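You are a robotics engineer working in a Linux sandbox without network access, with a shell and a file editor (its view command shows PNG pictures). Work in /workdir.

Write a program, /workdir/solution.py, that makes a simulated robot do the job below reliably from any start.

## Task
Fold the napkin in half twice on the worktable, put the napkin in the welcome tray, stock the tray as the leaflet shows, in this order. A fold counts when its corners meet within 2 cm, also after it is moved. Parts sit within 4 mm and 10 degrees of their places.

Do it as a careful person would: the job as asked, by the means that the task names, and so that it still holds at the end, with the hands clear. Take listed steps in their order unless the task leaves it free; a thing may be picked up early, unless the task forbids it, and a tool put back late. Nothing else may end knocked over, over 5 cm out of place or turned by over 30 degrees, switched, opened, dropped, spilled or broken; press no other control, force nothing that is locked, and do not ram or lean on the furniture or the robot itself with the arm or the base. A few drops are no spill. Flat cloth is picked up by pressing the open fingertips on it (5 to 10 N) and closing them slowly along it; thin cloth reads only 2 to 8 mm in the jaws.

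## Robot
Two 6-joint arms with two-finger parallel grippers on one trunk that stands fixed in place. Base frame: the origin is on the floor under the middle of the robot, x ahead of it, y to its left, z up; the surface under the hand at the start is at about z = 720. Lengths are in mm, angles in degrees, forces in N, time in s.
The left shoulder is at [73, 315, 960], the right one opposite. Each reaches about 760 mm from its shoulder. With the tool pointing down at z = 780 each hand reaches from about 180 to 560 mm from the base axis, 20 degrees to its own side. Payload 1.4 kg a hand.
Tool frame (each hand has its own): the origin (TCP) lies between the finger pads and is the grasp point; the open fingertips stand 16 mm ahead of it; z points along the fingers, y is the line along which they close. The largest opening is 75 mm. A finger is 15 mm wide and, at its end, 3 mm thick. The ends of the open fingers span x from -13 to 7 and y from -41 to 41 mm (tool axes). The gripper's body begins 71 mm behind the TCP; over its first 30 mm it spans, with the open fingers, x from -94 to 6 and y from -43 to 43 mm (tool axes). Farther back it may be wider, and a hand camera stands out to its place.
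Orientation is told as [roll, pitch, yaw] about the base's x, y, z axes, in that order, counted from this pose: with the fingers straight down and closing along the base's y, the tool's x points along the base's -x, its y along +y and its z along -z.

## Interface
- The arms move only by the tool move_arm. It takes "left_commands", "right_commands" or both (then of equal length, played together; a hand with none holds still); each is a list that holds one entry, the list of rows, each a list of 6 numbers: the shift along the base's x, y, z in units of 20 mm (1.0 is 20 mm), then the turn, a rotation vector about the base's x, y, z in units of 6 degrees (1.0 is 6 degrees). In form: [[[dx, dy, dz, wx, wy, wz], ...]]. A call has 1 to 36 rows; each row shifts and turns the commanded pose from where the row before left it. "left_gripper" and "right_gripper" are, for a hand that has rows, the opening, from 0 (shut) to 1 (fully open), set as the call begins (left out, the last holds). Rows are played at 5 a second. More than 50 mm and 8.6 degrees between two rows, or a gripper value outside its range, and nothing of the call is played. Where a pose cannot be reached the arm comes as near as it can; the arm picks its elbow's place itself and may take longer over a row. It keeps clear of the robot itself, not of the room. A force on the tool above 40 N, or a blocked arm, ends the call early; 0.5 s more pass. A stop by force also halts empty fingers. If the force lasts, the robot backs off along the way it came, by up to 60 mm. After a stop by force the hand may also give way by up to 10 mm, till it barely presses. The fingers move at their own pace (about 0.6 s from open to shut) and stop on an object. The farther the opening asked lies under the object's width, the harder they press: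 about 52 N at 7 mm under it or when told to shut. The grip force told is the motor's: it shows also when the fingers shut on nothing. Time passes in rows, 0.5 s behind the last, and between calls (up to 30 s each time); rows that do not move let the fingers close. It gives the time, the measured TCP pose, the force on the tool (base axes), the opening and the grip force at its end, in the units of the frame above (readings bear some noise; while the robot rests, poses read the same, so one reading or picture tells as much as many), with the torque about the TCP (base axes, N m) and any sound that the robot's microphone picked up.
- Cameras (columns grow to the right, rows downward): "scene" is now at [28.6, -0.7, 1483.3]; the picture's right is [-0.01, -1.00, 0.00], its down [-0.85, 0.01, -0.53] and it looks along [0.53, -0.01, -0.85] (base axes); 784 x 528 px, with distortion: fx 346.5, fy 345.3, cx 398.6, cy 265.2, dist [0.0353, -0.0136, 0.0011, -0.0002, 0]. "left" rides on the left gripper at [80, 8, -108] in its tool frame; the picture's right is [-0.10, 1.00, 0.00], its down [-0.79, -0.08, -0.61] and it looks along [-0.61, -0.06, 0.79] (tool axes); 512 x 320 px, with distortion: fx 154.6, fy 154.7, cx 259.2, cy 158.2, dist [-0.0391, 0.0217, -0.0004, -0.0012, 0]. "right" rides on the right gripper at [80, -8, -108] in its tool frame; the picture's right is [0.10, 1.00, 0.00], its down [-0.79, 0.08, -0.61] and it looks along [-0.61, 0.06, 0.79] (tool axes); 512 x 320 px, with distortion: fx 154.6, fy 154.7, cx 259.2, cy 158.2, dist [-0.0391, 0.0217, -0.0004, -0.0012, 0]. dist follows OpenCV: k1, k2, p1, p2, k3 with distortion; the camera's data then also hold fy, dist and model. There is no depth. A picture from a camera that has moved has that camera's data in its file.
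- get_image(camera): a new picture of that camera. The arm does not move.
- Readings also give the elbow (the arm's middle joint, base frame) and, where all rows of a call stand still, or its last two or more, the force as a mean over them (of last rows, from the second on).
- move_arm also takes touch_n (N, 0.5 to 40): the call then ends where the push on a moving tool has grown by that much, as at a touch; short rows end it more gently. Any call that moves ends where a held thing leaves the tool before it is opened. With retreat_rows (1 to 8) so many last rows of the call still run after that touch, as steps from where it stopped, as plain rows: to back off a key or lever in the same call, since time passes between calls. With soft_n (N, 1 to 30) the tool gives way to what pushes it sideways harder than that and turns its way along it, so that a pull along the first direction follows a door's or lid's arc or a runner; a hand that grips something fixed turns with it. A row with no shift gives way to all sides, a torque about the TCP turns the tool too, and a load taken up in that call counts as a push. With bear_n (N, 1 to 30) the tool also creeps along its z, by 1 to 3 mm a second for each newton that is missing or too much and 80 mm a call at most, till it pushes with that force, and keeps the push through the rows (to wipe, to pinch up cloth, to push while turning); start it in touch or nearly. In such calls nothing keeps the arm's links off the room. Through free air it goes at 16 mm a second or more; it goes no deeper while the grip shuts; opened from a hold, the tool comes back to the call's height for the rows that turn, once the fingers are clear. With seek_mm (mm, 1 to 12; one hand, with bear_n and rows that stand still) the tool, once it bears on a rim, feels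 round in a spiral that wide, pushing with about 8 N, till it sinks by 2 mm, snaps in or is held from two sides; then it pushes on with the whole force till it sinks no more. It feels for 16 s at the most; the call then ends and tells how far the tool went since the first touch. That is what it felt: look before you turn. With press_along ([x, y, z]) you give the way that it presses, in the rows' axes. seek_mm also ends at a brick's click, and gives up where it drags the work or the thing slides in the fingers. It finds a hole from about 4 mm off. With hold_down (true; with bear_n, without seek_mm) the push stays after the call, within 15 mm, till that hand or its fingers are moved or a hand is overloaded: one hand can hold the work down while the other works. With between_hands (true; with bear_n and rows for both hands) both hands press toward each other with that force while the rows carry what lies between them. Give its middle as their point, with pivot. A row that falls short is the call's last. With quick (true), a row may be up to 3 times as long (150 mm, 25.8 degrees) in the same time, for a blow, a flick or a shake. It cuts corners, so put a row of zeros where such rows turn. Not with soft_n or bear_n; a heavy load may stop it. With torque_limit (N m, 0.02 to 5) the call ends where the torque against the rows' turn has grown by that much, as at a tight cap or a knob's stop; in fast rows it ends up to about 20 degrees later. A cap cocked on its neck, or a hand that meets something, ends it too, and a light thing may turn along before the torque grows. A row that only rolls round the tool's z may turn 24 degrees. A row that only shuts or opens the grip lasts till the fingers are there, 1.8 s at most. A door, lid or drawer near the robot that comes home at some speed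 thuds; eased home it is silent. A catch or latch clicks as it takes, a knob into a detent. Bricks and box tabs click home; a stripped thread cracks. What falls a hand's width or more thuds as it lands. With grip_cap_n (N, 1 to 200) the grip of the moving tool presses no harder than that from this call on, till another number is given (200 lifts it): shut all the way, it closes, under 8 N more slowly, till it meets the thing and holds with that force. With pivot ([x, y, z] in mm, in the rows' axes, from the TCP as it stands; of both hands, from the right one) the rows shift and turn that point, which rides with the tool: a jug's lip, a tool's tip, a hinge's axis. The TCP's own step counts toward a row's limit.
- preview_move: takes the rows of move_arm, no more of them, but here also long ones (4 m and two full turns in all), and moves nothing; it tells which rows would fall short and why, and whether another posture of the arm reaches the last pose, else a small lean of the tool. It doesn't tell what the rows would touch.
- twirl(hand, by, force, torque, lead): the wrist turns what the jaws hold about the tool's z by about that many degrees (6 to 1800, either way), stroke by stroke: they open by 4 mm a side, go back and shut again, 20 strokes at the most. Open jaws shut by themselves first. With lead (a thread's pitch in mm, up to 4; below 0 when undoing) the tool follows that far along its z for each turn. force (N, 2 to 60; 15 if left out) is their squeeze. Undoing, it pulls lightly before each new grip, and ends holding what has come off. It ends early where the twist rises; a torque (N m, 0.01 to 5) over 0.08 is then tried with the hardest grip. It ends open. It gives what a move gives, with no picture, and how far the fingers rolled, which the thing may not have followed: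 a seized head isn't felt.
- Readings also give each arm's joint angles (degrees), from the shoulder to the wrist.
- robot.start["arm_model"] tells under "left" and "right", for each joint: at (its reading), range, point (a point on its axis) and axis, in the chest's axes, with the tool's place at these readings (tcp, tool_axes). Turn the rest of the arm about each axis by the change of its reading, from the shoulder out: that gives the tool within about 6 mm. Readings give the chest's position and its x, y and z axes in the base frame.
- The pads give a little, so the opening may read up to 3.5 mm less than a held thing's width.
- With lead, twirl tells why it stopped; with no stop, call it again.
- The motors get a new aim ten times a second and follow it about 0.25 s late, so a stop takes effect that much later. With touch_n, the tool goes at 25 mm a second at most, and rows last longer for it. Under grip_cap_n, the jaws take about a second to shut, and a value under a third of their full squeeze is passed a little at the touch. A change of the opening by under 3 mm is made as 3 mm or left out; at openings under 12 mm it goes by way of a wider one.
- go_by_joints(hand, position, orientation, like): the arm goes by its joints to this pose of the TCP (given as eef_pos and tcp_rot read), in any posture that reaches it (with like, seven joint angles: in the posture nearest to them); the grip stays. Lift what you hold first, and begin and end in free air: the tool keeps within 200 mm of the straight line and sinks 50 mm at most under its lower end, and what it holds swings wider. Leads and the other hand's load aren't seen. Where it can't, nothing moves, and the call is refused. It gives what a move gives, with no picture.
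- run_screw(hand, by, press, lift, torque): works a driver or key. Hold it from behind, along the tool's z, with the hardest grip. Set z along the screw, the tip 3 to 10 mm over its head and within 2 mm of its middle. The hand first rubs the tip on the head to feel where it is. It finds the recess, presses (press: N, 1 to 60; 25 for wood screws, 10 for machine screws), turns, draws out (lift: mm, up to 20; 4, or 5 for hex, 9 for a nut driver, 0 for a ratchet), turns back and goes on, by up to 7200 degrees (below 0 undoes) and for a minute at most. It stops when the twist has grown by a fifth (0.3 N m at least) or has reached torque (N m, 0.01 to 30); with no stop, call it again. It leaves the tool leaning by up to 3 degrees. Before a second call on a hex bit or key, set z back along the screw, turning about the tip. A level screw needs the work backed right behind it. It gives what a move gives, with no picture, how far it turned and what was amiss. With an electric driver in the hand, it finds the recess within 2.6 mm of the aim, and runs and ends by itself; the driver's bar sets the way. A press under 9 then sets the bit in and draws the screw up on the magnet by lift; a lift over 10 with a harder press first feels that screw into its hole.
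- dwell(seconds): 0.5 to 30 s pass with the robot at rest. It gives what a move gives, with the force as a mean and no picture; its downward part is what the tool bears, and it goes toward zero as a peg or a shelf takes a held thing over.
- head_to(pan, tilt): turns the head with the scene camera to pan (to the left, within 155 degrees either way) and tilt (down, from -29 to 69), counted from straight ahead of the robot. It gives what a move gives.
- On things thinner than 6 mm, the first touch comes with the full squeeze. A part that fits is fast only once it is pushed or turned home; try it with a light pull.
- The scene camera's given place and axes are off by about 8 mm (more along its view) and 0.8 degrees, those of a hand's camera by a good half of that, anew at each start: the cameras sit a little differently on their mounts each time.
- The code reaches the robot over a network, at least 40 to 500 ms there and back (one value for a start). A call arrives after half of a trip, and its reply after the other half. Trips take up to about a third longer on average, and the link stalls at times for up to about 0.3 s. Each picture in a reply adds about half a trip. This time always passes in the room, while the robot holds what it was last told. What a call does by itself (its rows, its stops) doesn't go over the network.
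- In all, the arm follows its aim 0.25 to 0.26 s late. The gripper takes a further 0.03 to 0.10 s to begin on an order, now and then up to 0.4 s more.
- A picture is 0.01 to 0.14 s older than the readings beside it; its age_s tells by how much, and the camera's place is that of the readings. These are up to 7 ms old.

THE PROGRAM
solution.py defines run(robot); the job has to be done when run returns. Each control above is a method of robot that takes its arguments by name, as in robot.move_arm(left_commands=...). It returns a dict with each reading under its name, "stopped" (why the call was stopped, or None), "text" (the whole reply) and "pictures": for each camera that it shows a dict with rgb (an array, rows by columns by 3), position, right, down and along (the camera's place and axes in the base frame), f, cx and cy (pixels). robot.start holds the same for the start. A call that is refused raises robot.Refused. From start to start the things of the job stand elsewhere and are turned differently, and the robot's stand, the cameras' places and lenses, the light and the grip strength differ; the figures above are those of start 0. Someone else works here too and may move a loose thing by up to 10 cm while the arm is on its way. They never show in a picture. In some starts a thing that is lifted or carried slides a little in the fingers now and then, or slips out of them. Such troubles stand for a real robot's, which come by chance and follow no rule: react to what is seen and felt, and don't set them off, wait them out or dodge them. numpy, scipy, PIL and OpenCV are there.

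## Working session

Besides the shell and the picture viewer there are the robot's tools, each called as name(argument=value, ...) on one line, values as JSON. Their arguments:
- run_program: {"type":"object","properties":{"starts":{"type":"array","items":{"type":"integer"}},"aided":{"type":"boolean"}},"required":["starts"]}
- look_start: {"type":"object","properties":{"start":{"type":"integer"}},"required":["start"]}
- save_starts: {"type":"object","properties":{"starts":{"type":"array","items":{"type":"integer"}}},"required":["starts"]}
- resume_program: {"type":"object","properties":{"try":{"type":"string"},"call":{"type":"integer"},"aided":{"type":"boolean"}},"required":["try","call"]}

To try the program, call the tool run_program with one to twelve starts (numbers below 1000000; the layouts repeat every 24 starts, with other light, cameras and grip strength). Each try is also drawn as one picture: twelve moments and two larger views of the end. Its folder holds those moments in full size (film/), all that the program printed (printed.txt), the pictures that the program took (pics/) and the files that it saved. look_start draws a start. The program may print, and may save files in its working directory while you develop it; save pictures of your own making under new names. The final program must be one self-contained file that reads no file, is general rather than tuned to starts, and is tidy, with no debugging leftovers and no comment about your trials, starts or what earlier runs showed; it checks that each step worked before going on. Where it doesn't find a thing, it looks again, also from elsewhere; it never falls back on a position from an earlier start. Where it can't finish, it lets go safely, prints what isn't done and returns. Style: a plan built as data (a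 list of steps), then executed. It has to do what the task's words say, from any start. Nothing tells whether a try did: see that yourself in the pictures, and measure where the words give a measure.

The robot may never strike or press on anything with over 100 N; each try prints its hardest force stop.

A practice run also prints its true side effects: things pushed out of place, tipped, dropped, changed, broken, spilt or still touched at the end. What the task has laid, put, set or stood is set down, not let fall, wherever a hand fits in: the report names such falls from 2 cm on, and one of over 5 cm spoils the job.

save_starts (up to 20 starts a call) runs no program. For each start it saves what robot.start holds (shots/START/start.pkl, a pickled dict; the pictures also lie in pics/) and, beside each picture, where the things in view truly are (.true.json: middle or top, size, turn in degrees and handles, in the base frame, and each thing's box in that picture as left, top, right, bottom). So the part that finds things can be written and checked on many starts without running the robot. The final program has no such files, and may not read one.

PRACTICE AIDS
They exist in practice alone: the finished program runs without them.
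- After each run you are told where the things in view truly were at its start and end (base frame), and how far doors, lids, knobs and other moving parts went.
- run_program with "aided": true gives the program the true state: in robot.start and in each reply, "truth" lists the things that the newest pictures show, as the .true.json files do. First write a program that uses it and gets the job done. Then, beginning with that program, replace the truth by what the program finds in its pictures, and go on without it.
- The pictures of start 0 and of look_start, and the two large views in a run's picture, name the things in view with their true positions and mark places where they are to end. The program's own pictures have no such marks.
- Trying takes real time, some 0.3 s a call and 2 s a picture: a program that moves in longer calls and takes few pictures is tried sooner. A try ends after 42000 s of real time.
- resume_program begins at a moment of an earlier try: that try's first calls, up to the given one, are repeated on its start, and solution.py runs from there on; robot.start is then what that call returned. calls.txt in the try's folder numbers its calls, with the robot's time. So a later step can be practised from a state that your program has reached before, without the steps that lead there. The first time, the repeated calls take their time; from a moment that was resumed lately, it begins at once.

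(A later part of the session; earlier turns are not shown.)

```bash
cd /workdir/dev; sed -n 420,490p src/m_napkin.py; cat src/k_hands.py; cat src/g_cloth.py
```

```text
                yield self.plan_lay(pinches, self.long_slope(place + side * (HALF - 8) * X, side * X, NAPKIN - 14), Y, NAPKIN - 8)

    def unfold_by(self, point):
        """Takes the upper layer at a point and hangs the napkin from there."""
        for arm in sorted(self.arms, key=lambda arm: -arm.side * point[1]):
            pinches = self.choose_pinches({arm: Pinch(point, 0, 34)}, 80)
            way = heading(45 * arm.side)
            for place in self.free_places()[:3] if pinches else []:
                yield self.plan_lay(pinches, self.long_slope(place + 160 * way, way, 1.2 * NAPKIN), Y)

    def drag_way(self, pinch, middle, tray, way):
        """The stops that draw the folded napkin over the rim, so that it enters the tray along `way`."""
        start, end = pinch.point, tray.bed + 52 * way
        knee = tray.bed - min(190, 0.6 * norm(flat(tray.bed - start))) * way
        t = np.linspace(0, 1, 60)[:, None]
        curve = (1 - t) ** 3 * start + 3 * t * (1 - t) * knee + t ** 3 * end
        marks = np.r_[0, np.cumsum(np.linalg.norm(np.diff(curve, axis=0), axis=1))]
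        stops, behind, yaw = [], middle, pinch.yaw
        for last, point in itertools.pairwise(resampled(curve, marks, np.linspace(0, marks[-1], int(marks[-1] / 30) + 2))):
            yaw += wrap(bearing(point - behind) - bearing(last - behind))
            behind = point - unit(flat(point - behind)) * 1.3 * norm(start - middle)
            near = Solid(tray.centre, tray.axes, np.r_[TRAY_HALF, 50]).distance(point)
            stops.append((at_height(point, np.interp(near, [25, 90], [RIM_Z + 14, TABLE_Z + P['low']])), yaw))
        return stops + [(at_height(end + 6 * way, BED_Z + 8), yaw)]

    def put_in_tray(self, cloth, tray):
        """Takes the folded napkin by the middle of its last fold and draws it into the tray."""
        arm, (a, b, c, d) = self.right, self.in_order(cloth)
        along = unit(c - b)
        inward = np.cross(Z, along)
        wish = Pinch((b + c) / 2 + 8 * inward, bearing(along), 48, press=12, squeeze=P['cap'])
        choices = []
        for (pinch, _), k in itertools.product(self.pinch_options(arm, wish, 10, range(0, 41, 5)), range(4)):
            way = heading(tray.yaw + 90 * k)
            veer = abs(wrap(bearing(way) - bearing(tray.bed - pinch.point)))
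            if veer < 75:
                choices.append((pinch.cost + (veer / 40) ** 2 + (wrap(bearing(way) - bearing(-inward)) / 70) ** 2, pinch, way))
        for _, pinch, way in sorted(choices, key=lambda choice: choice[0]):
            stops = self.drag_way(pinch, cloth.middle, tray, way)
            for follow, roll in itertools.product((1.0, 0.7), (20, 0)):
                plan = [{arm: (point, turn(np.radians(roll) * max(0, (i + 4 - len(stops)) / 3) * np.cross(Z, way))
                               @ tool(pinch.yaw + follow * (yaw - pinch.yaw), pinch.lean * max(1 - i / 4, 0)))}
                        for i, (point, yaw) in enumerate(stops)]
                try:
                    for stop in plan:
                        self.holding(stop, (7.0,))
                except Trouble:
                    continue
                HOOK('plan', {arm: pinch})
                HOOK('note', ('drag', round(bearing(way)), follow, roll, round(stops[-1][1] - pinch.yaw)))
                try:
                    self.pinch({arm: pinch}, P['low'])
                    self.carry(plan[:len(plan) // 3], pace=14, loaded=True)
                    HOOK('hang')
                    self.carry(plan[len(plan) // 3:], pace=14, loaded=True)
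                    HOOK('down')
                finally:
                    self.let_go([arm], 26)
                return
        raise Trouble('the tray is out of reach')

HOOK=lambda *a: None
# ---------------------------------------------------------------- moving about

# The point of the shut fingers that touches the table.
NIB = np.array([5.0, 0.0, 13.0])
TRAVEL_Z = 880.0
ARM_GAP = 24.0


def nib_of(pose):
    return pose[0] + pose[1] @ NIB


def by_nib(point, R):
    return point - R @ NIB, R


class Worker:
    """The robot at its table: pictures, and ways through the room."""

    def __init__(self, robot):
        self.body = Body(robot)
        self.left, self.right = self.arms = self.body.arms
        self.head = self.table = self.covered = None

    def solids(self):
        return furniture(self.table) + self.things() if self.table else []

    def other(self, arm):
        return self.right if arm is self.left else self.left

    def room(self, arm, q, opening):
        """How far an arm is from the things around it, and all of it but the fingers from the table."""
        middles, radii = arm.shape(q, opening)
        return min(clearance((middles, radii), self.solids()), (middles[:, 2] - radii)[2 * len(FINGER):].min() - TABLE_Z)

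    def leaned(self, arm, point, R, margin=7.0, least=-30, room=-1e3, opening=30.0):
        """The pose with the nib at a point, leaned outward from `R` as little as reach and room allow."""
        axis = np.cross(unit(flat(point) - arm.chain.base), Z)
        for lean in sorted(range(least, 90, 5), key=abs):
            pose = by_nib(point, turn(np.radians(lean) * axis) @ R)
            q = arm.joints(pose, margin=margin)
            if q is not None and (room < 0 or self.room(arm, q, opening) > room):
                return pose
        raise Trouble(f'the {arm.name} hand cannot reach {point.round()}')

    @staticmethod
    def gap(poses, opening):
        """How far hands at these poses are from each other."""
        shapes = [arm.shape(arm.joints(pose, margin=1), opening) for arm, pose in poses.items()]
        return gap_between(*shapes) if len(shapes) > 1 else np.inf

    def raised(self, arm, pose, by):
        try:
            return self.leaned(arm, nib_of(pose) + by * Z, pose[1], 5.0, room=10.0)
        except Trouble:
            return self.leaned(arm, nib_of(pose) + by * Z, pose[1], 3.0)

    def tracks_apart(self, tracks):
        """Whether the arms keep clear of each other when they follow these tracks together."""
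        shapes = []
        for arm in self.arms:
            track = tracks.get(arm, np.array([arm.q, arm.q]))
            marks = arm.effort(track, 40)
            shapes.append([arm.shape(q, arm.opening) for q in resampled(track, marks, np.linspace(0, marks[-1], 16))])
        gaps = [gap_between(*two) for two in zip(*shapes)]
        return min(gaps) > min(ARM_GAP + 12, gaps[0], gaps[-1]) - 4

    def way_over(self, arm, goal, aside):
        """A joint track to a pose, over everything that stands on the table, that comes in from `aside` mm to the arm's side."""
        ends = [arm.pose, goal] + [self.leaned(arm, nib_of(goal) + aside * arm.side * Y, goal[1], 3.0)] * (aside > 0)
        for extra in (0, 40, 80, 130, 180):
            start, end, *beside = [self.raised(arm, pose, max(TRAVEL_Z + extra - nib_of(pose)[2], 0)) for pose in ends]
            over = arm.along_joints(*[arm.joints(pose, margin=1) for pose in (start, *beside, end)])
            if min(clearance(arm.shape(q, FULL_OPENING), self.solids()) for q in over[min(2, len(over) - 1)::2]) > 12:
                break
        down = [arm.joints(blend(end, goal, t), margin=1) for t in (0.5, 1)]
        return arm.along_joints(*over[1:], *[q for q in down if q is not None])

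    def part_hands(self):
        """Moves the hands apart, one at a time, where they block each other."""
        for arm, attempt in itertools.product(self.arms, range(3)):
            other, moves = self.other(arm), []
            for way in map(unit, itertools.product((-1, 0, 1), (0, arm.side), (0, 1))):
                pose = shifted(arm.pose, 35 * way)
                q = arm.joints(pose)
                if q is not None and way.any() and clearance(arm.shape(q, arm.opening), self.solids()) > 3:
                    moves.append((gap_between(arm.shape(q, arm.opening), other.shape(other.q, other.opening)), q))
            for _, q in sorted(moves, key=lambda move: -move[0])[:5]:
                if not self.body.play({arm: arm.along_joints(q)}, pace=15):
                    break

    def travel(self, goals, grips=None):
        try:
            self.go_over(goals, grips)
        except Trouble:
            self.part_hands()
            self.go_over(goals, grips)

    def go_over(self, goals, grips):
        """Takes hands to poses by their joints."""
        low = [arm for arm in goals if nib_of(arm.pose)[2] < TRAVEL_Z - 15]
        if low:
            self.body.move({arm: [self.raised(arm, arm.pose, TRAVEL_Z - nib_of(arm.pose)[2])] for arm in low}, rest=0)
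        for aside in (0, 80, 160):
            tracks = {arm: self.way_over(arm, goal, aside) for arm, goal in goals.items()}
            if self.tracks_apart(tracks):
                return self.body.follow(tracks, pace=40, grips=grips)
            for a, b in itertools.permutations(goals, 2):
                if self.tracks_apart({a: tracks[a]}) and self.tracks_apart({a: tracks[a][[-1, -1]], b: tracks[b]}):
                    for arm in (a, b):
                        self.body.follow({arm: tracks[arm]}, pace=40, grips=grips and {arm: grips[arm]})
                    return None
        self.body.move({arm: [self.leaned(arm, nib_of(arm.pose) + 120 * arm.side * Y, arm.pose[1], 3.0)] for arm in goals})
        self.body.follow({arm: self.way_over(arm, goal, 160) for arm, goal in goals.items()}, pace=40, grips=grips)

    def park(self, *arms):
        """Takes hands out of the head's view of the table."""
        goals = {arm: (np.array([150, arm.side * 555, 1000.0]), tool(arm.side * 70, 10)) for arm in arms or self.arms}
        goals = {arm: goal for arm, goal in goals.items() if norm(goal[0] - arm.pose[0]) > 40}
        if goals:
            self.travel(goals)

    def overview(self):
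        return self.body.picture('scene').placed(self.head.p, self.head.R)

    def look(self, arm):
        return self.body.look(arm, self.table, self.covered)
# ---------------------------------------------------------------- seeing the napkin

NAPKIN = 288.0
CHECK = 27.0


@dataclass
class Bend:
    """A convex bend of an outline: its point, the ways along the outline from it, and its angle."""
    point: np.ndarray
    ahead: np.ndarray
    behind: np.ndarray
    angle: float
    index: int

    @property
    def inward(self):
        return heading(bearing(self.ahead) + self.angle / 2)

    @property
    def hold(self):
        """Where to pinch it, and the hand's yaw."""
        inset = np.clip(19 / np.tan(np.radians(self.angle / 2)), 15, 38)
        return self.point + inset * self.inward, bearing(self.inward)


@dataclass
class Cloth:
    """The napkin's outline on the table, counter-clockwise, a point every two millimetres.

    `weave` holds, for each point, four times the direction of the checks beside it as a complex number.
    """
    outline: np.ndarray
    weave: np.ndarray
    mask: np.ndarray
    points: np.ndarray = None
    redness: np.ndarray = None

    def phase(self, point, across):
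        """How far a point lies beyond the middle of the nearest red stripe, counted along `across`."""
        d = self.points - point
        weights = np.exp(-(d @ across / 20) ** 2 / 2 - (d @ np.cross(Z, across) / 25) ** 2 / 2)
        return -np.angle((weights * self.redness) @ np.exp(2j * np.pi * (d @ across) / CHECK)) * CHECK / (2 * np.pi)

    def on_border(self, points, across):
        """The points moved along `across` onto the nearest border between a red and a white stripe."""
        phases = np.array([self.phase(point, across) for point in points])
        border = np.sign(np.sin(2 * np.pi * phases / CHECK).sum()) * CHECK / 4
        return [point + wrap(border - phase, CHECK) * across for point, phase in zip(points, phases)]

    @property
    def area(self):
        return cv2.contourArea(self.outline[:, :2].astype(np.float32))

    @property
    def middle(self):
        m = cv2.moments(self.outline[:, :2].astype(np.float32))
        return np.array([m['m10'] / m['m00'], m['m01'] / m['m00'], TABLE_Z])

    def corners(self):
        """The corners of the four straight sides that fit the outline best: near right, far right, far left, near left."""
        box = cv2.boxPoints(cv2.minAreaRect(self.outline[:, :2].astype(np.float32))).astype(float)
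        box = np.c_[box, np.full(4, TABLE_Z)]
        box = box[np.argsort([bearing(p - box.mean(0)) for p in box])]
        sides, tangents = [], np.roll(self.outline, -2, axis=0) - np.roll(self.outline, 2, axis=0)
        for a, b in zip(box, np.roll(box, -1, axis=0)):
            u = unit(b - a)
            n = np.cross(Z, u)
            s, d = (self.outline - a) @ u, (self.outline - a) @ n
            near = (np.abs(s / norm(b - a) - 0.5) < 0.42) & (d < 0.4 * np.abs((box - a) @ n).max()) & (tangents @ u > 6.5)
            slope, offset = np.polyfit(s[near], d[near], 1) if near.sum() > 5 else (0, 0)
            sides.append((a + offset * n, u + slope * n))
        return np.array([p + u * np.linalg.lstsq(np.c_[u, -v], q - p, rcond=None)[0][0]
                         for (p, u), (q, v) in zip(sides[-1:] + sides[:-1], sides)])

    def sides(self):
        """The lengths of the right, far, left and near side."""
        corners = self.corners()
        return np.linalg.norm(np.roll(corners, -1, axis=0) - corners, axis=1)

    def bluntness(self):
        """How far the outline stays from each corner."""
        return np.linalg.norm(self.corners()[:, None] - self.outline, axis=-1).min(1)

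    def bends(self):
        n = 14
        ahead, behind = (np.roll(self.outline, k, axis=0) - self.outline for k in (-n, n))
        angles = np.degrees(np.arctan2(np.cross(ahead, behind)[:, 2], (ahead * behind).sum(1))) % 360
        bends = []
        for i in np.flatnonzero((angles == ndimage.minimum_filter1d(angles, 2 * n + 1, mode='wrap')) & (angles < 165)):
            sides = [self.outline.take(i + way * np.arange(4, 24), axis=0, mode='wrap') for way in (1, -1)]
            u, v = (unit(side[10:].mean(0) - side[:10].mean(0)) for side in sides)
            along = np.linalg.lstsq(np.c_[u, -v], sides[1].mean(0) - sides[0].mean(0), rcond=None)[0][0]
            tip = sides[0].mean(0) + along * u - self.outline[i]
            bends.append(Bend(self.outline[i] + unit(tip) * min(norm(tip), 6), u, v, (bearing(v) - bearing(u)) % 360, i))
        return [bend for bend in bends if bend.angle < 165]

    def alignment(self, indices, way):
        """How well the checks beside these points of the outline follow a direction, from -1 to 1."""
        return (self.weave.take(indices, mode='wrap') * np.exp(-4j * np.radians(bearing(way)))).real.mean()

    def squareness(self, bend):
        """How much a bend looks like one of the napkin's own corners, from 0 to 1."""
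        steps = np.arange(4, 24)
        aligned = min(self.alignment(bend.index + steps, bend.ahead), self.alignment(bend.index - steps, bend.behind))
        return np.clip(aligned / 0.6, 0, 1) * np.clip((35 - abs(bend.angle - 88)) / 20, 0, 1)

    def hems(self):
        """Stretches of the outline between two bends as (merit, start, end). Long, straight ones along the checks are best."""
        found = []
        for a, b in itertools.permutations(self.bends(), 2):
            chord = b.point - a.point
            part = np.arange(a.index, a.index + (b.index - a.index) % len(self.outline)) % len(self.outline)
            if 110 < norm(chord) < 1.25 * NAPKIN and 2 * len(part) < 1.5 * norm(chord):
                off = np.abs((self.outline[part] - a.point) @ np.cross(Z, unit(chord)))
                merit = norm(chord) * (0.3 + 0.7 * self.alignment(part, chord)) - 2.5 * off.mean()
                merit += sum(50 * self.squareness(bend) - 0.4 * max(bend.angle - 100, 0) for bend in (a, b))
                found.append((merit - 3 * max(norm(chord) - NAPKIN - 14, 0), a, b))
        return sorted(found, key=lambda hem: -hem[0])

    def far_sides(self):
        """For a heap: pairs of bends, far enough apart for two hands, as (merit, right, left). The farthest are best."""
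        return [(2 * (a.point[0] + b.point[0]), a, b) for a, b in itertools.permutations(self.bends(), 2)
                if b.point[1] - a.point[1] > 105]


def find_cloth(view, table, ignored, height=TABLE_Z + 3):
    """The largest patch of red and white checks on the table, outside the `ignored` cells."""
    points = table.points + (height - TABLE_Z) * Z
    uv = view.project(points)
    L = logs(sample(view.rgb.astype(np.float32), uv))
    red, yellow = blur(L[..., 0] - L[..., 1], 0.5), blur(L[..., 1] - L[..., 2], 0.6)
    wood = table.known & view.shows(uv)
    paler = np.median(yellow[wood]) - yellow
    pale = (paler > 0.165) & (L.max(-1) > 3.7) & view.shows(uv) & ~ignored
    checks = shrink(pale & (red > np.median(red[wood]) + 0.3), 1)
    count, labels, stats, _ = cv2.connectedComponentsWithStats(shrink(grow(pale & grow(checks, 15), 1), 2).astype(np.uint8))
    if count < 2 or stats[1:, 4].max() * CELL ** 2 < 6000:
        raise Trouble('the napkin is not seen')
    core = ndimage.binary_fill_holes(grow(labels == 1 + stats[1:, 4].argmax(), 2) & pale)
    around = grow(core, 12) & ~grow(core, 6) & wood
    white = shrink(core, 1) & (red < local_mean(red, shrink(core, 1), 6))
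    level = local_mean(yellow, around, 8)
    share = (level - yellow) / np.maximum(level - local_mean(yellow, white, 6), 0.1)
    mask = ndimage.binary_fill_holes(shrink(core, 2) | grow(core, 5) & (share > 0.5) & ~ignored)
    mask = grow(shrink(mask, 1), 1)
    fine = cv2.resize(blur(mask, 0.8), None, fx=2, fy=2) > 0.5
    contour = max(cv2.findContours(fine.astype(np.uint8), cv2.RETR_EXTERNAL, cv2.CHAIN_APPROX_NONE)[0], key=len)[:, 0]
    line = table.low + (contour[:, ::-1] - 0.5) * CELL / 2
    line = ndimage.gaussian_filter1d(line, 1.5, axis=0, mode='wrap')
    if cv2.contourArea(line.astype(np.float32), True) < 0:
        line = line[::-1]
    marks = np.r_[0, np.cumsum(np.linalg.norm(np.diff(line, axis=0), axis=1))]
    line = resampled(line, marks, np.arange(0, marks[-1], 2))
    cells = tuple(np.clip((line - table.low) / CELL, 0, np.array(mask.shape) - 1).astype(int).T)
    inner = shrink(mask, 1)
    pattern = (red - local_mean(red, inner, 5)) * inner
    ways, power = np.arange(0, 180, 15), []
    for way in ways:
        phase = points @ heading(way) * 2 * np.pi / CHECK
        power.append(blur(blur(pattern * np.cos(phase), 6) ** 2 + blur(pattern * np.sin(phase), 6) ** 2, 4)[cells])
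    weave = np.exp(4j * np.radians(ways)) @ power / (np.sum(power, axis=0) + 1e-9)
    weave /= np.abs(weave) + 0.15
    return Cloth(np.c_[line, np.full(len(line), TABLE_Z)], weave, mask, table.points[inner], pattern[inner])
```

```bash
cd /workdir/dev; cat hs.py p_lab6.py p_lab4.py | cut -c1-220
```

```text
"""dev harness: logging wrappers round the built module"""
import sys,pickle,time,os,traceback
sys.path.insert(0,'/workdir/dev')
import sol
from sol import *
np.set_printoptions(precision=1,suppress=True,linewidth=200)
_F=None; STATE=dict(n=0,t=0,truth=None,t0=time.time(),pics=[])
def log(*a):
    global _F
    if _F is None: _F=open('log.txt','w')
    _F.write(f"[{STATE['n']} {STATE['t']:.0f}s {time.time()-STATE['t0']:.0f}r] "+' '.join(str(x) for x in a)+'\n');_F.flush()
_call=Body.call
def call(self,control,**k):
    r=_call(self,control,**k); STATE['n']+=1; STATE['t']=r.get('time_s',STATE['t'])
    if r.get('truth') is not None: STATE['truth']=r['truth']
    if control!='preview_move':
      for l in r['text'].split('\n'):
        if any(w in l for w in('reach','sound','touch','left the','slip','heard')): log('   !',l[:160])
    if r['stopped']: log('   stopped',r['stopped'])
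    return r
Body.call=call
def truth(name):
    T=[t for t in STATE['truth'] or [] if t['name']==name and 'centre' in t]
    return T[0] if T else None
def ypl(R):
    a=Rotation.from_matrix(R@DOWN.T).as_euler('xyz',degrees=True); return np.array([a[2],-a[1],a[0]])
def keep(view,tag,**k):
    STATE['pics'].append(dict(n=STATE['n'],view=view,tag=tag,truth=STATE['truth'],**k))
_look=Body.look
def look(self,arm,*a,**k):
    v=_look(self,arm,*a,**k); fit,w,g,sp=self.last_fit
    log(f'  look {arm.name} fit {fit:.2f} innov',w.p-g.p,np.degrees(turn_of(w.R@g.R.T)),'resid',w.p-v.p,'at',arm.pose[0],ypl(arm.pose[1]),'mount',arm.mount,f'{arm.tip_match:.2f}')
    keep(v,arm.name,pose=arm.pose,read=arm.read,opening=arm.opening,fit=fit,raw=w)
    return v
Body.look=look
def dump(): pickle.dump(STATE['pics'],open('pics.pkl','wb'))
def guarded(f):
    def run(robot):
        if 'arm_model' not in robot.start:
            pass
        try: f(robot)
        except Exception: log(traceback.format_exc()); print('EXC',traceback.format_exc()[-300:])
        finally: dump()
    return run

def setup(robot):
    """aided dev start: park, level, map in the true frame"""
    b=Body(robot)
    b.play({a:a.along_joints(a.joints(park(a))) for a in b.arms}); b.call('head_to',pan=0,tilt=58)
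    head,mid=level_on_table(b.picture('scene'))
    off=flat(mid-[t for t in STATE['truth'] if t['name']=='worktable'][0]['top'][:2]); log('map off',off)
    head=head.moved(-off); M=TableMap(mid-off[:2])
    t=truth('welcome tray'); d=(M.points-t['centre'])@turn(np.radians(t['yaw'])*Z)
    cov=(abs(d[...,0])<140)&(abs(d[...,1])<200); M.add(head,cov)
    return b,head,M,cov
def park(a): return np.array([150,a.side*555,1000.]),tool(a.side*70,10)
def startno(): return int(os.getcwd().split('start')[-1])

def tsolids():
    if STATE.get('sid') is not STATE['all']: STATE['sid']=STATE['all']; STATE['sol']=_tsolids()
    return STATE['sol']
def _tsolids():
    out=[]
    for t in STATE['all']:
        if 'centre' in t and 'size' in t and t['name']!='napkin':
            R=turn(np.radians(t['yaw'])*Z); h=np.array(t['size'])/2; c=np.array(t['centre'])
            if t.get('tilt',0)>45: h=np.array([h[2],h[2],h[0]]) if 'flask' not in t['name'] else np.array([45,45,20])
            if t['name']=='welcome tray': out+=Tray(c,t['yaw']).solids(); continue
            if 'leaflet' in t['name']: out.append(Solid(c+[50,0,0],R,h-[0,50,0])); continue
            out.append(Solid(c,R,h))
    return out
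def aided(cls,robot):
    class W(cls):
        def things(s): return tsolids()
    globals()['W']=W; W.__qualname__='W'; W.__module__='hs'
    w=W(robot); w.park(); w.body.call('head_to',pan=0,tilt=58)
    head,mid=level_on_table(w.body.picture('scene')); STATE['all']=STATE['truth']
    off=flat(mid-[t for t in STATE['truth'] if t['name']=='worktable'][0]['top'][:2]); log('map off',off)
    w.head=head.moved(-off); w.table=M=TableMap(mid-off[:2])
    t=truth('welcome tray'); d=(M.points-t['centre'])@turn(np.radians(t['yaw'])*Z)
    w.covered=(abs(d[...,0])<122)&(abs(d[...,1])<186); M.add(w.head,w.covered)
    w.N=N=np.array(truth('napkin')['centre'])
    for d,z,yaw in [((-90,135),900,25),((-40,135),890,-10),((-100,125),800,-20)]:
        w.travel({a:w.leaned(a,at_height(N+[d[0],a.side*d[1],0],z),tool(-a.side*yaw)) for a in w.arms})
        for a in w.arms: w.look(a)
    return w
def save(w,name):
    r=w.body.robot; w.body.robot=None; pickle.dump((w.__dict__,STATE['all']),open(name+'.pkl','wb')); w.body.robot=r; log('SAVED',name,'after call',STATE['n'])
def resumed(cls,robot,path):
    class W(cls):
        def things(s): return tsolids()
    w=W.__new__(W); w.__dict__,STATE['all']=pickle.load(open(path,'rb')); w.body.robot=robot; return w
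def nap(tag=''):
    t=truth('napkin')
    if t: log('NAP',tag,t['top_z'],t['lies_open'],np.array(t['own_corners']).astype(int).tolist())
    return t
if hasattr(sol,'Worker'):
    _ov=Worker.overview
    def ov(s):
        v=_ov(s); keep(v,'scene'); nap(); return v
    Worker.overview=ov
    _gr=Body.grip
    def gr(s,o,*a,**k):
        r=_gr(s,o,*a,**k); log('  grip',*[f'{x.name} {x.opening} {x.squeeze}N nib {nib_of(x.pose)} {ypl(x.pose[1])} F {x.force}' for x in o]); return r
    Body.grip=gr
def variant():
    L=open('/workdir/dev/variants.txt').read().strip().split('\n'); open('/workdir/dev/variants.txt','w').write('\n'.join(L[1:])); log('VARIANT',L[0]); return eval(L[0])
def OC(): return np.array(truth('napkin')['own_corners'],float)
def gaps():
    oc=OC(); return [round(norm(oc[i]-oc[j])) for i,j in ((0,1),(2,3),(1,2),(3,0),(0,2),(1,3))]
def hooks(w):
    def hook(tag,pinches=None):
        if tag=='plan':
            STATE['pics'][-1]['poses']=[p.pose for p in pinches.values()]; log('PLAN',[(p.point.round(),round(p.yaw),p.lean) for p in pinches.values()]); return
        log('  ',tag,*[f'{a.name[0]} open {a.opening} nib {nib_of(a.pose)}' for a in w.arms])
        if tag in('hang','over','down'): w.overview(); STATE['pics'][-1]['tag']=tag
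        if tag in ('hang',):
            for a in w.arms:
                if a.opening<74 or nib_of(a.pose)[2]<740: keep(w.body.picture(a.name),'h'+tag)
    sol.HOOK=hook
def see(w,tag):
    c=w.see_cloth(); STATE['pics'][-1]['cloth']=c; log('SEE',tag,'area',round(c.area/NAPKIN**2,2),'sides',c.sides().round(),'true',truth('napkin')['lies_open'],gaps(),OC()[:,2]-720); return c
def ccw():
    oc=OC(); oc[:,2]=720; return oc[np.argsort([bearing(p-oc.mean(0)) for p in oc])]

def ttray():
    t=[t for t in STATE['all'] if t['name']=='welcome tray' and 'centre' in t][0]; return Tray(np.array(t['centre']),t['yaw'])
def old_resumed(cls,robot,path,start):
    w=resumed(cls,robot,path); s=pickle.load(open(f'/workdir/shots/{start}/start.pkl','rb'))
    for a in w.arms:
        a.chain=Chain(s['arm_model'][a.name],np.array(s['chest position'])); a.weights=None
    w.body.call('dwell',seconds=.5); return w
import sys; sys.path.insert(0,'/workdir/dev')
from hs import *
from p_lab4 import look_at,closeups,from_tray
import random
def hk(w):
    def hook(tag,a=None):
        if tag=='plan':
            STATE['pics'][-1].update(poses=[p.pose for p in a.values()],P=dict(P),pinches=list(a.values())); log('PLAN',w.stage,P['shake'],P['unpinch'],[(p.point.round(),round(p.yaw),p.lean,p.opening) for p in a.values()
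        if tag=='note': log('NOTE',a); return
        if tag=='ends': STATE['pics'][-1]['ends']=a; return
        if tag in('pressed','lifted'): log('  ',tag,*[f'{x.name[0]} open {x.opening} sq {x.squeeze} off {nib_of(x.pose)-p.point} F {x.force}' for x,p in STATE['P'].items()])
        if tag=='before' or tag=='hang' and (w.stage in(1,2) or P['shake']): w.overview(); STATE['pics'][-1].update(tag='hang',stage=w.stage); log(tag.upper(),w.stage,gaps(),OC()[:,2]-720)
    sol.HOOK=hook
def late(): return time.time()-STATE['t0']>LIMIT
def ready(w,c):
    a,b,cc,d=w.in_order(c)
    return c.area>.9*NAPKIN**2 and abs(norm(a-d)-NAPKIN)<12 and min(norm(b-a),norm(cc-d))>NAPKIN-24 and abs(unit(b-a+cc-d)[0])>.85 and c.bluntness().max()<20
def attempt(w,f,*a):
    try: f(*a); return True
    except Trouble as e: log('TROUBLE',e,[x.opening for x in w.arms],[l.split('in ')[-1] for l in traceback.format_exc().split('\n') if 'File' in l][-4:])
def cycle(w,rng):
    log('CYCLE'); best=0; stale=0; skip=False; w.stage=0
    while not late():
        c=look_at(w,'spread'); dump()
        if len(w.grips)==2 and ready(w,c) and not skip:
            w.stage=1; P['shake']=0; ok=attempt(w,w.fold_once,c); w.stage=0
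            if ok: break
            skip=True; continue
        skip=False; stale=0 if c.area>best+2500 or c.area>.7*NAPKIN**2 else stale+1; best=max(best,c.area); one=stale==3
        if one: best=0
        P.update(shake=rng.choice([0,1,1,2]),unpinch=rng.choice([0,1,1])); attempt(w,w.spread_once,c,one)
        if STATE['n']>900: return True
    else: return True
    P['shake']=0; c=look_at(w,'fold1'); g=sorted(gaps())
    if g[1]>24:
        if late(): return True
        attempt(w,lambda:w.lay(first(w.unfold_strip(c),'no unfold'))); return
    if not attempt(w,w.swivel,c): return
    c=look_at(w,'swivel'); save(w,f'half{STATE["n"]}'); w.stage=2
    if not attempt(w,w.fold_again,c): return
    c=look_at(w,'fold2'); closeups(w,'packet'); save(w,f'quarter{STATE["n"]}')
    if max(gaps())<30:
        w.stage=3; attempt(w,w.put_in_tray,c,ttray()); w.park(); w.overview(); STATE['pics'][-1].update(stage=3,what='tray')
        log('SEE tray',gaps(),((OC()-ttray().bed)@ttray().axes).round().tolist()); w.stage=0; closeups(w,'intray')
        if time.time()-STATE['t0']<LIMIT-900: attempt(w,from_tray,w)
        else: return True
    elif time.time()-STATE['t0']<LIMIT-700:
        w.stage=0; m=OC().mean(0); attempt(w,lambda:w.lay(first(w.unfold_by(at_height(m+42*unit(flat(c.middle-m)),723)),'no unfold')))
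    else: return True
LIMIT=2700
@guarded
def run(robot):
    w=aided(NapkinWork,robot); hk(w); n=startno(); rng=random.Random(n)
    P.update([dict(roll2=20,ahead2=210),dict(roll2=40,ahead2=185)][n//24%2])
    while not late() and not cycle(w,rng): dump()
import sys; sys.path.insert(0,'/workdir/dev')
from hs import *
import random
def hk(w):
    def hook(tag,a=None):
        if tag=='plan':
            STATE['pics'][-1].update(poses=[p.pose for p in a.values()],P=dict(P),pinches=list(a.values())); log('PLAN',[(p.point.round(),round(p.yaw),p.lean,p.opening) for p in a.values()]); STATE['P']=a; return
        if tag=='note': log('NOTE',a); return
        if tag=='ends': STATE['pics'][-1]['ends']=a; return
        if tag in('pressed','lifted'): log('  ',tag,*[f'{x.name[0]} open {x.opening} sq {x.squeeze} off {nib_of(x.pose)-p.point} F {x.force}' for x,p in STATE['P'].items()]); return
        if w.stage and tag in('hang',): w.overview(); STATE['pics'][-1].update(tag='hang',stage=w.stage); log('HANG',w.stage,gaps(),OC()[:,2]-720)
    sol.HOOK=hook
def look_at(w,tag):
    c=see(w,tag); STATE['pics'][-1].update(stage=w.stage,what=tag,grips=list(w.grips)); return c
def closeups(w,tag):
    m=OC().mean(0); A=w.left if tag=='packet' and m[1]>-60 else w.right; out=bearing(m-A.chain.base)
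    for d in (-55,55):
        try:
            w.travel({A:w.leaned(A,at_height(m+15*heading(out+d),775),tool(out+d),6.0,room=8.0)},{A:75}); w.look(A); STATE['pics'][-1]['about']=tag
        except Trouble as e: log('closeup',e)
def from_tray(w):
    A=w.right; oc=OC(); c=oc[oc[:,2].argmax()]; T=ttray(); p=at_height(c+36*unit(flat(T.bed-c)),729)
    for k in range(5):
        Q=w.choose_pinches({A:Pinch(p,bearing(p-A.chain.base),34,press=5)},80)
        if Q: break
        p=p+12*unit(flat(T.bed-p))
    way=heading(100); place=w.free_places()[0]; end=place+120*way; start=end-250*way
    w.lay(first([Q and w.plan_lay(Q,[start+380*Z,start+330*Z,(start+end)/2+160*Z,end+5*Z],Y)],'no way from tray'))
def late(): return time.time()-STATE['t0']>LIMIT
def ready(w,c):
    a,b,cc,d=w.in_order(c)
    return c.area>.86*NAPKIN**2 and abs(norm(a-d)-NAPKIN)<12 and min(norm(b-a),norm(cc-d))>NAPKIN-34 and abs(unit(b-a+cc-d)[0])>.85 and c.bluntness().max()<20
def cycle(w,rng):
    P.update(side1=rng.choice([1,1,-1]))
    log('CYCLE',P); w.stage=0; best=0; stale=0
    for i in range(10):
        c=look_at(w,'spread')
        if len(w.grips)==2 and ready(w,c): break
        if late(): return
        stale=0 if c.area>best+2500 or c.area>.7*NAPKIN**2 else stale+1; best=max(best,c.area); one=stale==3
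        if one: best=0
        try: w.spread_once(c,one)
        except Trouble as e: log('TROUBLE',e,[a.opening for a in w.arms])
    else: return
    save(w,f'flat{STATE["n"]}'); w.stage=1; w.fold_once(c); c=look_at(w,'fold1')
    if sorted(gaps())[1]>27:
        if late(): return
        w.stage=0; w.lay(first(w.unfold_strip(c),'no unfold')); return
    save(w,f'half{STATE["n"]}'); w.stage=2; w.fold_again(c); c=look_at(w,'fold2'); closeups(w,'packet')
    save(w,f'quarter{STATE["n"]}')
    if max(gaps())<27:
        w.stage=3; w.put_in_tray(c,ttray()); w.park(); w.overview(); STATE['pics'][-1].update(stage=3,what='tray')
        log('SEE tray',gaps(),((OC()-ttray().bed)@ttray().axes).round().tolist()); w.stage=0; closeups(w,'intray')
        if time.time()-STATE['t0']<LIMIT-700: from_tray(w)
        else: return True
    elif time.time()-STATE['t0']<LIMIT-500:
        w.stage=0; m=OC().mean(0); w.lay(first(w.unfold_by(at_height(m+42*unit(flat(c.middle-m)),723)),'no unfold'))
    else: return True
LIMIT=2200
@guarded
def run(robot):
    w=aided(NapkinWork,robot); hk(w); n=startno(); rng=random.Random(n); k=n//24%6
    P.update(inset=[45,45,32,32,20,55][k],roll=[0,-20,0,-20,0,0][k])
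    while not late():
        try:
            if cycle(w,rng): break
        except Trouble as e: log('TROUBLE',e,traceback.format_exc().split('\n')[-6:-3])
        dump()
```

```bash
cd /workdir/dev; cat src/c_arms.py src/d_room.py src/e_tray.py
```

```text
# ---------------------------------------------------------------- the arms

FULL_OPENING = 75.0
TIP = 16.0
SHORT = 'a hand fell short of its way'
# A joint stops this far short of its command, held by friction.
SLACK = np.radians([0.33, 1.12, 0.88, 0.7, 0.56, 0.62])
# In small steps: how far it stops short after turning back, how far it slips on when it does not,
# and the scatter of both.
SLACK_BACK = np.radians([0.24, 1.04, 0.82, 0.62, 0.55, 0.55])
SLIP = np.radians([0.02, 0.03, 0.17, 0.14, 0.08, 0.15])
SCATTER_BACK = np.radians([0.11, 0.33, 0.28, 0.2, 0.14, 0.16])
SCATTER_ON = np.radians([0.11, 0.15, 0.2, 0.2, 0.16, 0.15])
# How far a joint gives way, in radians for a newton millimetre.
GIVE = np.radians([0.72, 0.72, 0.72, 3.0, 3.2, 3.0]) / 1000
# The outlines of the two fingertips in the right hand's picture, in pixels from their apexes,
# and where such an apex is on the tool.
TIP_OUTLINES = [np.array([[-1, 4.3], [-3.2, 4.6], [-6.8, 8.1], [-17.2, 20], [-27.7, 28], [-1.1, 28], [-0.2, 20], [-0.2, 4.6]]),
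                np.array([[1.3, 4.3], [-0.5, 4.6], [-1.8, 8.3], [-3.2, 12.3], [-3.6, 28], [23.3, 28], [15.3, 20], [3.1, 4.6]])]
TIP_APEXES = np.array([[8.4, -38.8, 17.8], [8.4, 38.8, 17.8]])
# Spheres (x, y, z, radius) in the tool's frame: a shut finger, and the rest of the hand with its camera.
FINGER = np.array([[x, r, z, r] for z, back, r in ((14, 2, 2), (7, -8, 2.3), (0, -14, 2.8), (-10, -22, 3.5), (-20, -29, 4.5),
                                                  (-32, -38, 6), (-46, -58, 8), (-60, -80, 11))
                   for x in np.linspace(back, 7 - r, int((7 - back) / (2 * r + 3)) + 2)])
HAND = np.array([[x, y, -87, 17] for x in (-78, -44, -10) for y in (-28, 0, 28)]
                + [[-44, 0, -125, 40], [-66, 0, -166, 42], [-22, 0, -166, 42], [-44, 0, -205, 45]]
                + [[25, 0, -135, 12], [55, 0, -125, 12], [86, 0, -116, 21]])


def find_tip(image, outline, expected):
    """The pixel of a fingertip's apex, dark before a bright ground, and how well it matches."""
    apex = np.array([27 if outline[:, 0].mean() < 0 else 16, 4])
    shape = np.zeros((30 * 8, 44 * 8), np.uint8)
    cv2.fillPoly(shape, [np.round((outline + apex + 0.5) * 8 - 0.5).astype(np.int32)], 255)
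    shape = blur(cv2.resize(shape, (44, 30), interpolation=cv2.INTER_AREA), 0.9)
    u, v = np.round(expected - apex - 14).astype(int)
    score = cv2.matchTemplate(-np.clip(image[v:v + 58, u:u + 72], 70, 160), shape, cv2.TM_CCOEFF_NORMED)
    _, top, _, at = cv2.minMaxLoc(cv2.resize(score, None, fx=10, fy=10, interpolation=cv2.INTER_CUBIC))
    return np.array([u, v]) + apex + (np.array(at) - 4.5) / 10, top


class Arm:
    """One arm: its readings, and what the pictures have taught about where it truly is."""

    def __init__(self, name, start):
        self.name, self.side = name, (1 if name == 'left' else -1)
        self.chain = Chain(start['arm_model'][name], np.array(start['chest position']))
        self.update(start)
        self.lag = np.zeros(6)
        camera = View(start['pictures'][name])
        p, R = self.read
        self.camera = camera.placed(R.T @ (camera.p - p), R.T @ camera.R)
        self.mount = np.zeros(3)
        self.backdrops, self.tips = [], [(None, 0.0)] * 2
        self.fixes = []
        self.weights = None

    def update(self, reply):
        roll, pitch, yaw = reply[self.name + '_tcp_rot']
        self.read = np.array(reply[self.name + '_eef_pos'], float), tool(yaw, -pitch, roll)
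        q = np.radians(reply[self.name + '_joint angles'])[JOINTS]
        exact = self.chain.solve(self.read, -3)
        self.q = exact if exact is not None and np.abs(exact - q).max() < 0.01 else q
        self.opening = reply[self.name + '_opening']
        self.squeeze = reply[self.name + '_finger_force']
        self.force = np.array(reply[self.name + '_contact_force'], float)

    def fit_mount(self, rgb):
        """Shifts the camera on the tool so that the open fingertips are where its pictures show them."""
        self.backdrops.append(rgb[..., 0].astype(np.float32))
        images = self.backdrops[-1], np.percentile(self.backdrops, 85, axis=0).astype(np.float32)
        outlines = TIP_OUTLINES if self.side < 0 else [o * [-1, 1] for o in TIP_OUTLINES[::-1]]
        for i, expected in enumerate(self.camera.project(TIP_APEXES)):
            found = [find_tip(image, outlines[i], expected) for image in images]
            self.tips[i] = max(found + [self.tips[i]], key=lambda tip: tip[1])
        if self.tip_match > 0.8:
            tips = np.array([uv for uv, _ in self.tips])
            self.mount = least_squares(lambda m: np.r_[(self.camera.moved(m).project(TIP_APEXES) - tips).ravel() / 0.3, m / 5],
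                                       np.zeros(3)).x
            self.weights = None

    @property
    def tip_match(self):
        return min(match for _, match in self.tips)

    def _features(self, pose):
        return np.concatenate([pose[0] / 220, pose[1][:, 2] / 0.9, pose[1][:, 0] / 2.0])

    def _plane(self, pose):
        return turn(np.radians(bearing(pose[0] - self.chain.base)) * Z)

    @staticmethod
    def _kernel(a, b):
        d = ((a[:, None] - b[None]) ** 2).sum(-1)
        parts = np.stack([np.ones_like(d), np.exp(-d / 2), np.exp(-d / 0.08)])
        spread = np.array([[6, 7, 0.8]] * 3 + [np.radians([3.5, 1.0, 0.12])] * 3)
        return np.tensordot(spread ** 2, parts, 1)

    def _learn(self):
        """Gaussian-process regression of the true pose's offset from the read one."""
        fixes, offsets, noise = self.fixes[-80:], [], []
        for age, (read, seen, spread) in enumerate(fixes[::-1]):
            R = seen.R @ self.camera.R.T
            lever = -R @ (self.camera.p + self.mount)
            S = self._plane(read).T
            offsets.append(np.r_[S @ (seen.p + lever - read[0]), S @ turn_of(R @ read[1].T)])
            T = np.block([[S, S @ np.cross(np.eye(3), lever).T], [np.zeros((3, 3)), S]])
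            stale = np.r_[[1.0] * 3, np.radians([0.15] * 3)] * min(age, 1)
            noise.append(np.diag(T @ spread @ T.T) * (1 if age else 0.3) + stale ** 2)
        self.places = np.array([self._features(read) for read, _, _ in fixes[::-1]])
        K = self._kernel(self.places, self.places)
        self.weights = np.array([np.linalg.solve(K[k] + np.diag(np.array(noise)[:, k]), np.array(offsets)[:, k])
                                 for k in range(6)])

    def _offset(self, read):
        if not self.fixes:
            return np.zeros(3), np.eye(3)
        if self.weights is None:
            self._learn()
        e = (self._kernel(self._features(read)[None], self.places)[:, 0] * self.weights).sum(1)
        S = self._plane(read)
        return S @ e[:3], turn(S @ e[3:])

    def to_true(self, read):
        shift, spin = self._offset(read)
        return read[0] + shift, spin @ read[1]

    def to_read(self, pose):
        read = pose
        for _ in range(3):
            shift, spin = self._offset(read)
            read = pose[0] - shift, spin.T @ pose[1]
        return read

    @property
    def pose(self):
        return self.to_true(self.read)

    def joints(self, pose, margin=3.0):
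        return self.chain.solve(self.to_read(pose), margin)

    def view_from(self, pose, view):
        return view.placed(pose[0] + pose[1] @ (self.camera.p + self.mount), pose[1] @ self.camera.R)

    def shape(self, q, opening):
        """Spheres that fill the hand and the forearm: their middles and radii."""
        read_p, read_R, P, A = self.chain.frames(q)
        p, R = self.to_true((read_p, read_R))
        fingers = FINGER + [0, opening / 2, 0, 0]
        hand = np.vstack([fingers, fingers * [1, -1, 1, 1], HAND])
        bend = P[3] + 0.73 * turn(0.24 * A[2]) @ (P[2] - P[3])
        links = [*np.linspace(P[3], bend, 5), (bend + P[2]) / 2, P[2], P[4], P[4] + 30 * unit(P[4] - P[5])]
        return np.vstack([p + hand[:, :3] @ R.T, links]), np.r_[hand[:, 3], 45, 40, 40, 40, 50, 50, 50, 36, 36]

    def along_line(self, *poses):
        """The joints' track for straight moves through the poses."""
        track, a = [self.q], self.pose
        for b in poses:
            n = int(max(norm(b[0] - a[0]) / 20, angle_between(a[1], b[1]) / 6)) + 1
            for t in np.arange(1, n + 1) / n:
                q = self.joints(blend(a, b, t), 4.0 if t < 1 else 1.0)
                if q is not None:
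                    track.extend(np.linspace(track[-1], q, int(np.abs(q - track[-1]).max() / 0.2) + 2)[1:])
            if q is None:
                raise Trouble(f'the {self.name} hand cannot reach {b[0].round()}')
            a = b
        return np.array(track)

    def along_joints(self, *stops):
        """The joints' track for even turns through the given joint angles."""
        track = [self.q]
        for q in stops:
            track.extend(np.linspace(track[-1], q, int(np.abs(q - track[-1]).max() / 0.08) + 2)[1:])
        return np.array(track)

    def effort(self, track, pace):
        """For each point of a track, the rows that it takes to get there."""
        poses = [self.chain.pose(q) for q in track]
        steps = [max(norm(b[0] - a[0]) / pace, angle_between(a[1], b[1]) / min(6.0, 0.3 * pace), 1e-6)
                 for a, b in zip(poses, poses[1:])]
        return np.r_[0, np.cumsum(steps)]

    def commands(self, track, pressing, bear):
        """The joint commands that make the joints follow a track in spite of their friction, with the force `bear` on the way."""
        lead = self.lag if pressing else np.clip(self.lag - self.strain(track[0], bear), -1.35 * SLACK, 1.35 * SLACK)
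        held, commands = track[0].copy(), [track[0] + self.lag]
        for q in track[1:]:
            moving = np.abs(q - held) > np.radians(0.04)
            way = np.sign(q - held)
            lead = np.where(moving & (way * lead < 0.7 * SLACK), way * SLACK, lead)
            held = np.where(moving, q, held)
            commands.append(np.clip(q + lead + self.strain(q, bear), self.chain.low + 0.004, self.chain.high - 0.004))
        return np.array(commands)

    def strain(self, q, force):
        """How far the joint commands must lead for the tool to push with a force."""
        if force is None:
            return 0.0
        at, _, P, A = self.chain.frames(q)
        return GIVE * (np.cross(A, at - P) @ force)

    def fine_command(self, goal, stiffness):
        """The joint command for a last small correction. Only joints that do more good than harm take part."""
        p, R = self.to_read(goal)
        at, Rat, P, A = self.chain.frames(self.q)
        J = np.vstack([np.cross(A, at - P).T, A.T]) * stiffness[:, None]
        e = np.r_[p - at, turn_of(R @ Rat.T)] * stiffness
        choices = []
        for used in itertools.product((False, True), repeat=6):
            K = J * used
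            step = np.linalg.solve(K.T @ K + 300 * np.eye(6), K.T @ e)
            onward = step * self.lag > 0.6 * SLACK_BACK * np.abs(step)
            scatter = K * np.where(onward, SCATTER_ON, SCATTER_BACK)
            choices.append((norm(e - K @ step) ** 2 + 0.7 * (scatter ** 2).sum(), step, onward))
        _, step, onward = min(choices, key=lambda c: c[0])
        way = np.sign(step)
        back = way * (SLACK_BACK + 0.5 * np.clip(way * self.lag + SLACK_BACK, -0.006, 0.002))
        lead = np.where(onward, self.lag - way * np.minimum(SLIP, 0.5 * np.abs(step)), back)
        return self.q + step + np.where(step == 0, self.lag, lead)


def resampled(track, marks, at):
    return np.array([np.interp(at, marks, column) for column in track.T]).T


def rows_between(poses):
    return np.array([np.r_[(b[0] - a[0]) / 20, np.degrees(turn_of(b[1] @ a[1].T)) / 6] for a, b in zip(poses, poses[1:])])


class Body:
    """The robot: moves in true poses, and pictures with their true cameras."""

    def __init__(self, robot):
        self.robot = robot
        self.left, self.right = Arm('left', robot.start), Arm('right', robot.start)
        self.arms = (self.left, self.right)

    def call(self, control, **arguments):
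        try:
            reply = getattr(self.robot, control)(**arguments)
        except self.robot.Refused as refusal:
            raise Trouble(f'{control} was refused: {refusal}')
        if 'left_eef_pos' in reply:
            for arm in self.arms:
                arm.update(reply)
        return reply

    def picture(self, camera):
        return View(self.call('get_image', camera=camera)['pictures'][camera])

    def play(self, tracks, pace=35.0, rest=1, grips=None, push=None, bear=None, pressing=False, loaded=False, **options):
        """Plays joint tracks together, at about `pace` mm a row. Returns why they ended early, if they did.

        The forces in `push` are built up in the rows of `rest`. With `pressing` a push that the hands already exert is kept.
        `loaded` hands may be held back by what they touch.
        """
        efforts = {arm: arm.effort(track, pace) for arm, track in tracks.items()}
        n = int(np.ceil(1.2 * max(e[-1] for e in efforts.values())))
        t = np.linspace(0, 1, n + 1)
        t = np.r_[t - 0.1 * np.sin(2 * np.pi * t) * min(1, 6 / n), np.ones(rest)]
        paths = {arm: resampled(track, efforts[arm], t * efforts[arm][-1]) for arm, track in tracks.items()}
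        commands = {arm: arm.commands(path, pressing, bear) for arm, path in paths.items()}
        if push is not None:
            for arm, c in commands.items():
                c[-rest:] += np.linspace(0, 1, rest + 1)[1:, None] * arm.strain(tracks[arm][-1], push[arm])
        while True:
            rows = {arm: rows_between([arm.chain.pose(q) for q in c]) for arm, c in commands.items()}
            too_long = np.flatnonzero(np.any([(np.linalg.norm(r[:, :3], axis=1) > 2.4) | (np.linalg.norm(r[:, 3:], axis=1) > 1.4)
                                              for r in rows.values()], axis=0))
            if not len(too_long):
                break
            commands = {arm: np.insert(c, too_long + 1, (c[too_long] + c[too_long + 1]) / 2, axis=0) for arm, c in commands.items()}
        count = len(next(iter(rows.values())))
        for part in np.array_split(np.arange(count), (count + 35) // 36):
            arguments = {arm.name + '_commands': [r[part].tolist()] for arm, r in rows.items()}
            arguments.update({arm.name + '_gripper': float(np.clip(g / FULL_OPENING, 0, 1)) for arm, g in (grips or {}).items()})
            reply = self.call('move_arm', **arguments, **options)
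            if reply['stopped'] or 'out of reach' in reply['text']:
                for arm in tracks:
                    arm.lag = np.zeros(6)
                return reply['stopped'] or SHORT
        for arm in tracks:
            arm.lag = commands[arm][-1] - arm.q
            if not pressing and not loaded and bear is None:
                steps = np.diff(paths[arm][max(n - 4, 0):n + 1], axis=0)
                last = steps.sum(0)
                sure = (np.abs(last) > np.radians(1.0)) & (np.abs(steps).sum(0) < 1.01 * np.abs(last))
                give = np.radians(0.3)
                middle, half = np.where(sure, np.sign(last) * SLACK, 0), np.where(sure, give, SLACK + give)
                arm.lag = np.clip(arm.lag, middle - half, middle + half)
        return None

    def follow(self, tracks, **options):
        """Plays joint tracks that have to run to about their end."""
        why = self.play(tracks, **options)
        if why and (why != SHORT or any(norm(arm.chain.pose(track[-1])[0] - arm.read[0]) > 25 for arm, track in tracks.items())):
            raise Trouble(why)

    def move(self, ways, **options):
        """Straight moves through poses, for one arm or both."""
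        self.follow({arm: arm.along_line(*poses) for arm, poses in ways.items()}, **options)

    def settle(self, goals, within=1.0, rounds=4, upright=0.5, degrees=1.5):
        """Small moves until the hands are at their goals. `upright` weighs errors in height."""
        stiffness = np.r_[1, 1, upright, [np.degrees(within / degrees)] * 3]
        for _ in range(rounds):
            errors = {arm: np.r_[goal[0] - arm.pose[0], turn_of(goal[1] @ arm.pose[1].T)] * stiffness
                      for arm, goal in goals.items()}
            commands = {arm: arm.fine_command(goals[arm], stiffness) for arm, e in errors.items()
                        if max(norm(e[:3]), norm(e[3:])) > within}
            arguments = {}
            for arm, command in commands.items():
                path = np.linspace(arm.q + arm.lag, command, 3)
                if np.abs(path[-1] - path[0]).max() > 1e-4:
                    rows = rows_between([arm.chain.pose(q) for q in path[[0, 1, 2, 2]]])
                    arguments[arm.name + '_commands'] = [rows.tolist()]
            if not arguments:
                return
            stopped = self.call('move_arm', **arguments)['stopped']
            for arm, command in commands.items():
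                arm.lag = np.zeros(6) if stopped else np.clip(command - arm.q, -2 * SLACK, 2 * SLACK)

    def grip(self, openings, rows=2, **options):
        arguments = {}
        for arm, opening in openings.items():
            arguments[arm.name + '_commands'] = [[[0.0] * 6] * rows]
            arguments[arm.name + '_gripper'] = float(np.clip(opening / FULL_OPENING, 0, 1))
        return self.call('move_arm', **arguments, **options)

    def look(self, arm, table, covered):
        """A hand's picture with its true camera. Its match with the map teaches the arm where it is."""
        given = self.picture(arm.name)
        R = given.R @ arm.camera.R.T
        read = given.p - R @ arm.camera.p, R
        if arm.opening > FULL_OPENING - 0.5 and len(arm.backdrops) < 16:
            arm.fit_mount(given.rgb)
        guess = arm.view_from(arm.to_true(read), given)
        settled = len(arm.fixes) > 2
        view, fit, spread = table.locate(guess, covered, not arm.fixes)
        if arm.fixes and fit < 0.6 and not settled:
            view, fit, spread = table.locate(guess, covered, True)
        close = norm(view.p - guess.p) < 25 and angle_between(view.R, guess.R) < 3
        self.last_fit = fit, view, guess, spread
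        if fit > 0.62 and (close or not settled or fit > 0.8):
            arm.fixes.append((read, view, spread * (0.3 / (1.1 - fit)) ** -2))
            arm.weights = None
        return arm.view_from(arm.to_true(read), given)
# ---------------------------------------------------------------- solids and clearances


@dataclass
class Solid:
    """A box, or a cylinder along its own z."""
    centre: np.ndarray
    axes: np.ndarray
    half: np.ndarray
    round: bool = False

    def distance(self, points):
        c = np.abs((points - self.centre) @ self.axes)
        d = np.stack([np.hypot(c[..., 0], c[..., 1]), c[..., 2]], -1) - self.half[1:] if self.round else c - self.half
        return np.linalg.norm(np.maximum(d, 0), axis=-1) + np.minimum(d.max(-1), 0)

    def corners(self):
        return self.centre + (np.array(list(itertools.product((-1, 1), repeat=3))) * self.half) @ self.axes.T


def block(low, high):
    return Solid((np.array(low) + high) / 2, np.eye(3), (np.array(high) - low) / 2)


def furniture(table):
    """The robot's platform and the cabinets beside the table."""
    (near, right), (_, left) = table.low, table.high
    return [block([-300, -430, 600], [186, 430, 872]),
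            block([near + 280, left, 600], [1500, 1500, 865]), block([near + 280, -1500, 600], [1500, right, 865])]


def clearance(spheres, solids):
    middles, radii = spheres
    return min([(solid.distance(middles) - radii).min() for solid in solids], default=1e3)


def gap_between(a, b):
    return (np.linalg.norm(a[0][:, None] - b[0][None], axis=-1) - a[1][:, None] - b[1][None]).min()


def hidden(eye, table, solids):
    """The cells of the map that solids hide from a point above."""
    mask = np.zeros(table.known.shape, np.uint8)
    for solid in solids:
        d = solid.corners() - eye
        cells = ((eye + d * (TABLE_Z - eye[2]) / d[:, 2:])[:, :2] - table.low) / CELL
        cv2.fillConvexPoly(mask, cv2.convexHull(np.round(cells[:, ::-1]).astype(np.int32)), 1)
    return mask > 0
# ---------------------------------------------------------------- the tray

TRAY_HALF = np.array([114.0, 178.0])
RIM = 8.0
RIM_Z = 748.0
BED_Z = 726.0
BED_LONG = 214.0


@dataclass
class Tray:
    """The welcome tray. In its own axes x runs along the rack's rows and y points to the rack."""
    centre: np.ndarray
    yaw: float

    @property
    def axes(self):
        return turn(np.radians(self.yaw) * Z)

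    def at(self, x, y, z):
        return at_height(self.centre + self.axes @ [x, y, 0], z)

    @property
    def bed(self):
        return self.at(0, RIM + BED_LONG / 2 - TRAY_HALF[1], BED_Z)

    def solids(self):
        w, h = TRAY_HALF
        boxes = [(-w, RIM - w, -h, h), (w - RIM, w, -h, h), (-w, w, -h, RIM - h), (-w, w, RIM + BED_LONG - h, h)]
        return [Solid(self.at((a + b) / 2, (c + d) / 2, (TABLE_Z + RIM_Z) / 2), self.axes, np.array([b - a, d - c, RIM_Z - TABLE_Z]) / 2)
                for a, b, c, d in boxes]
```

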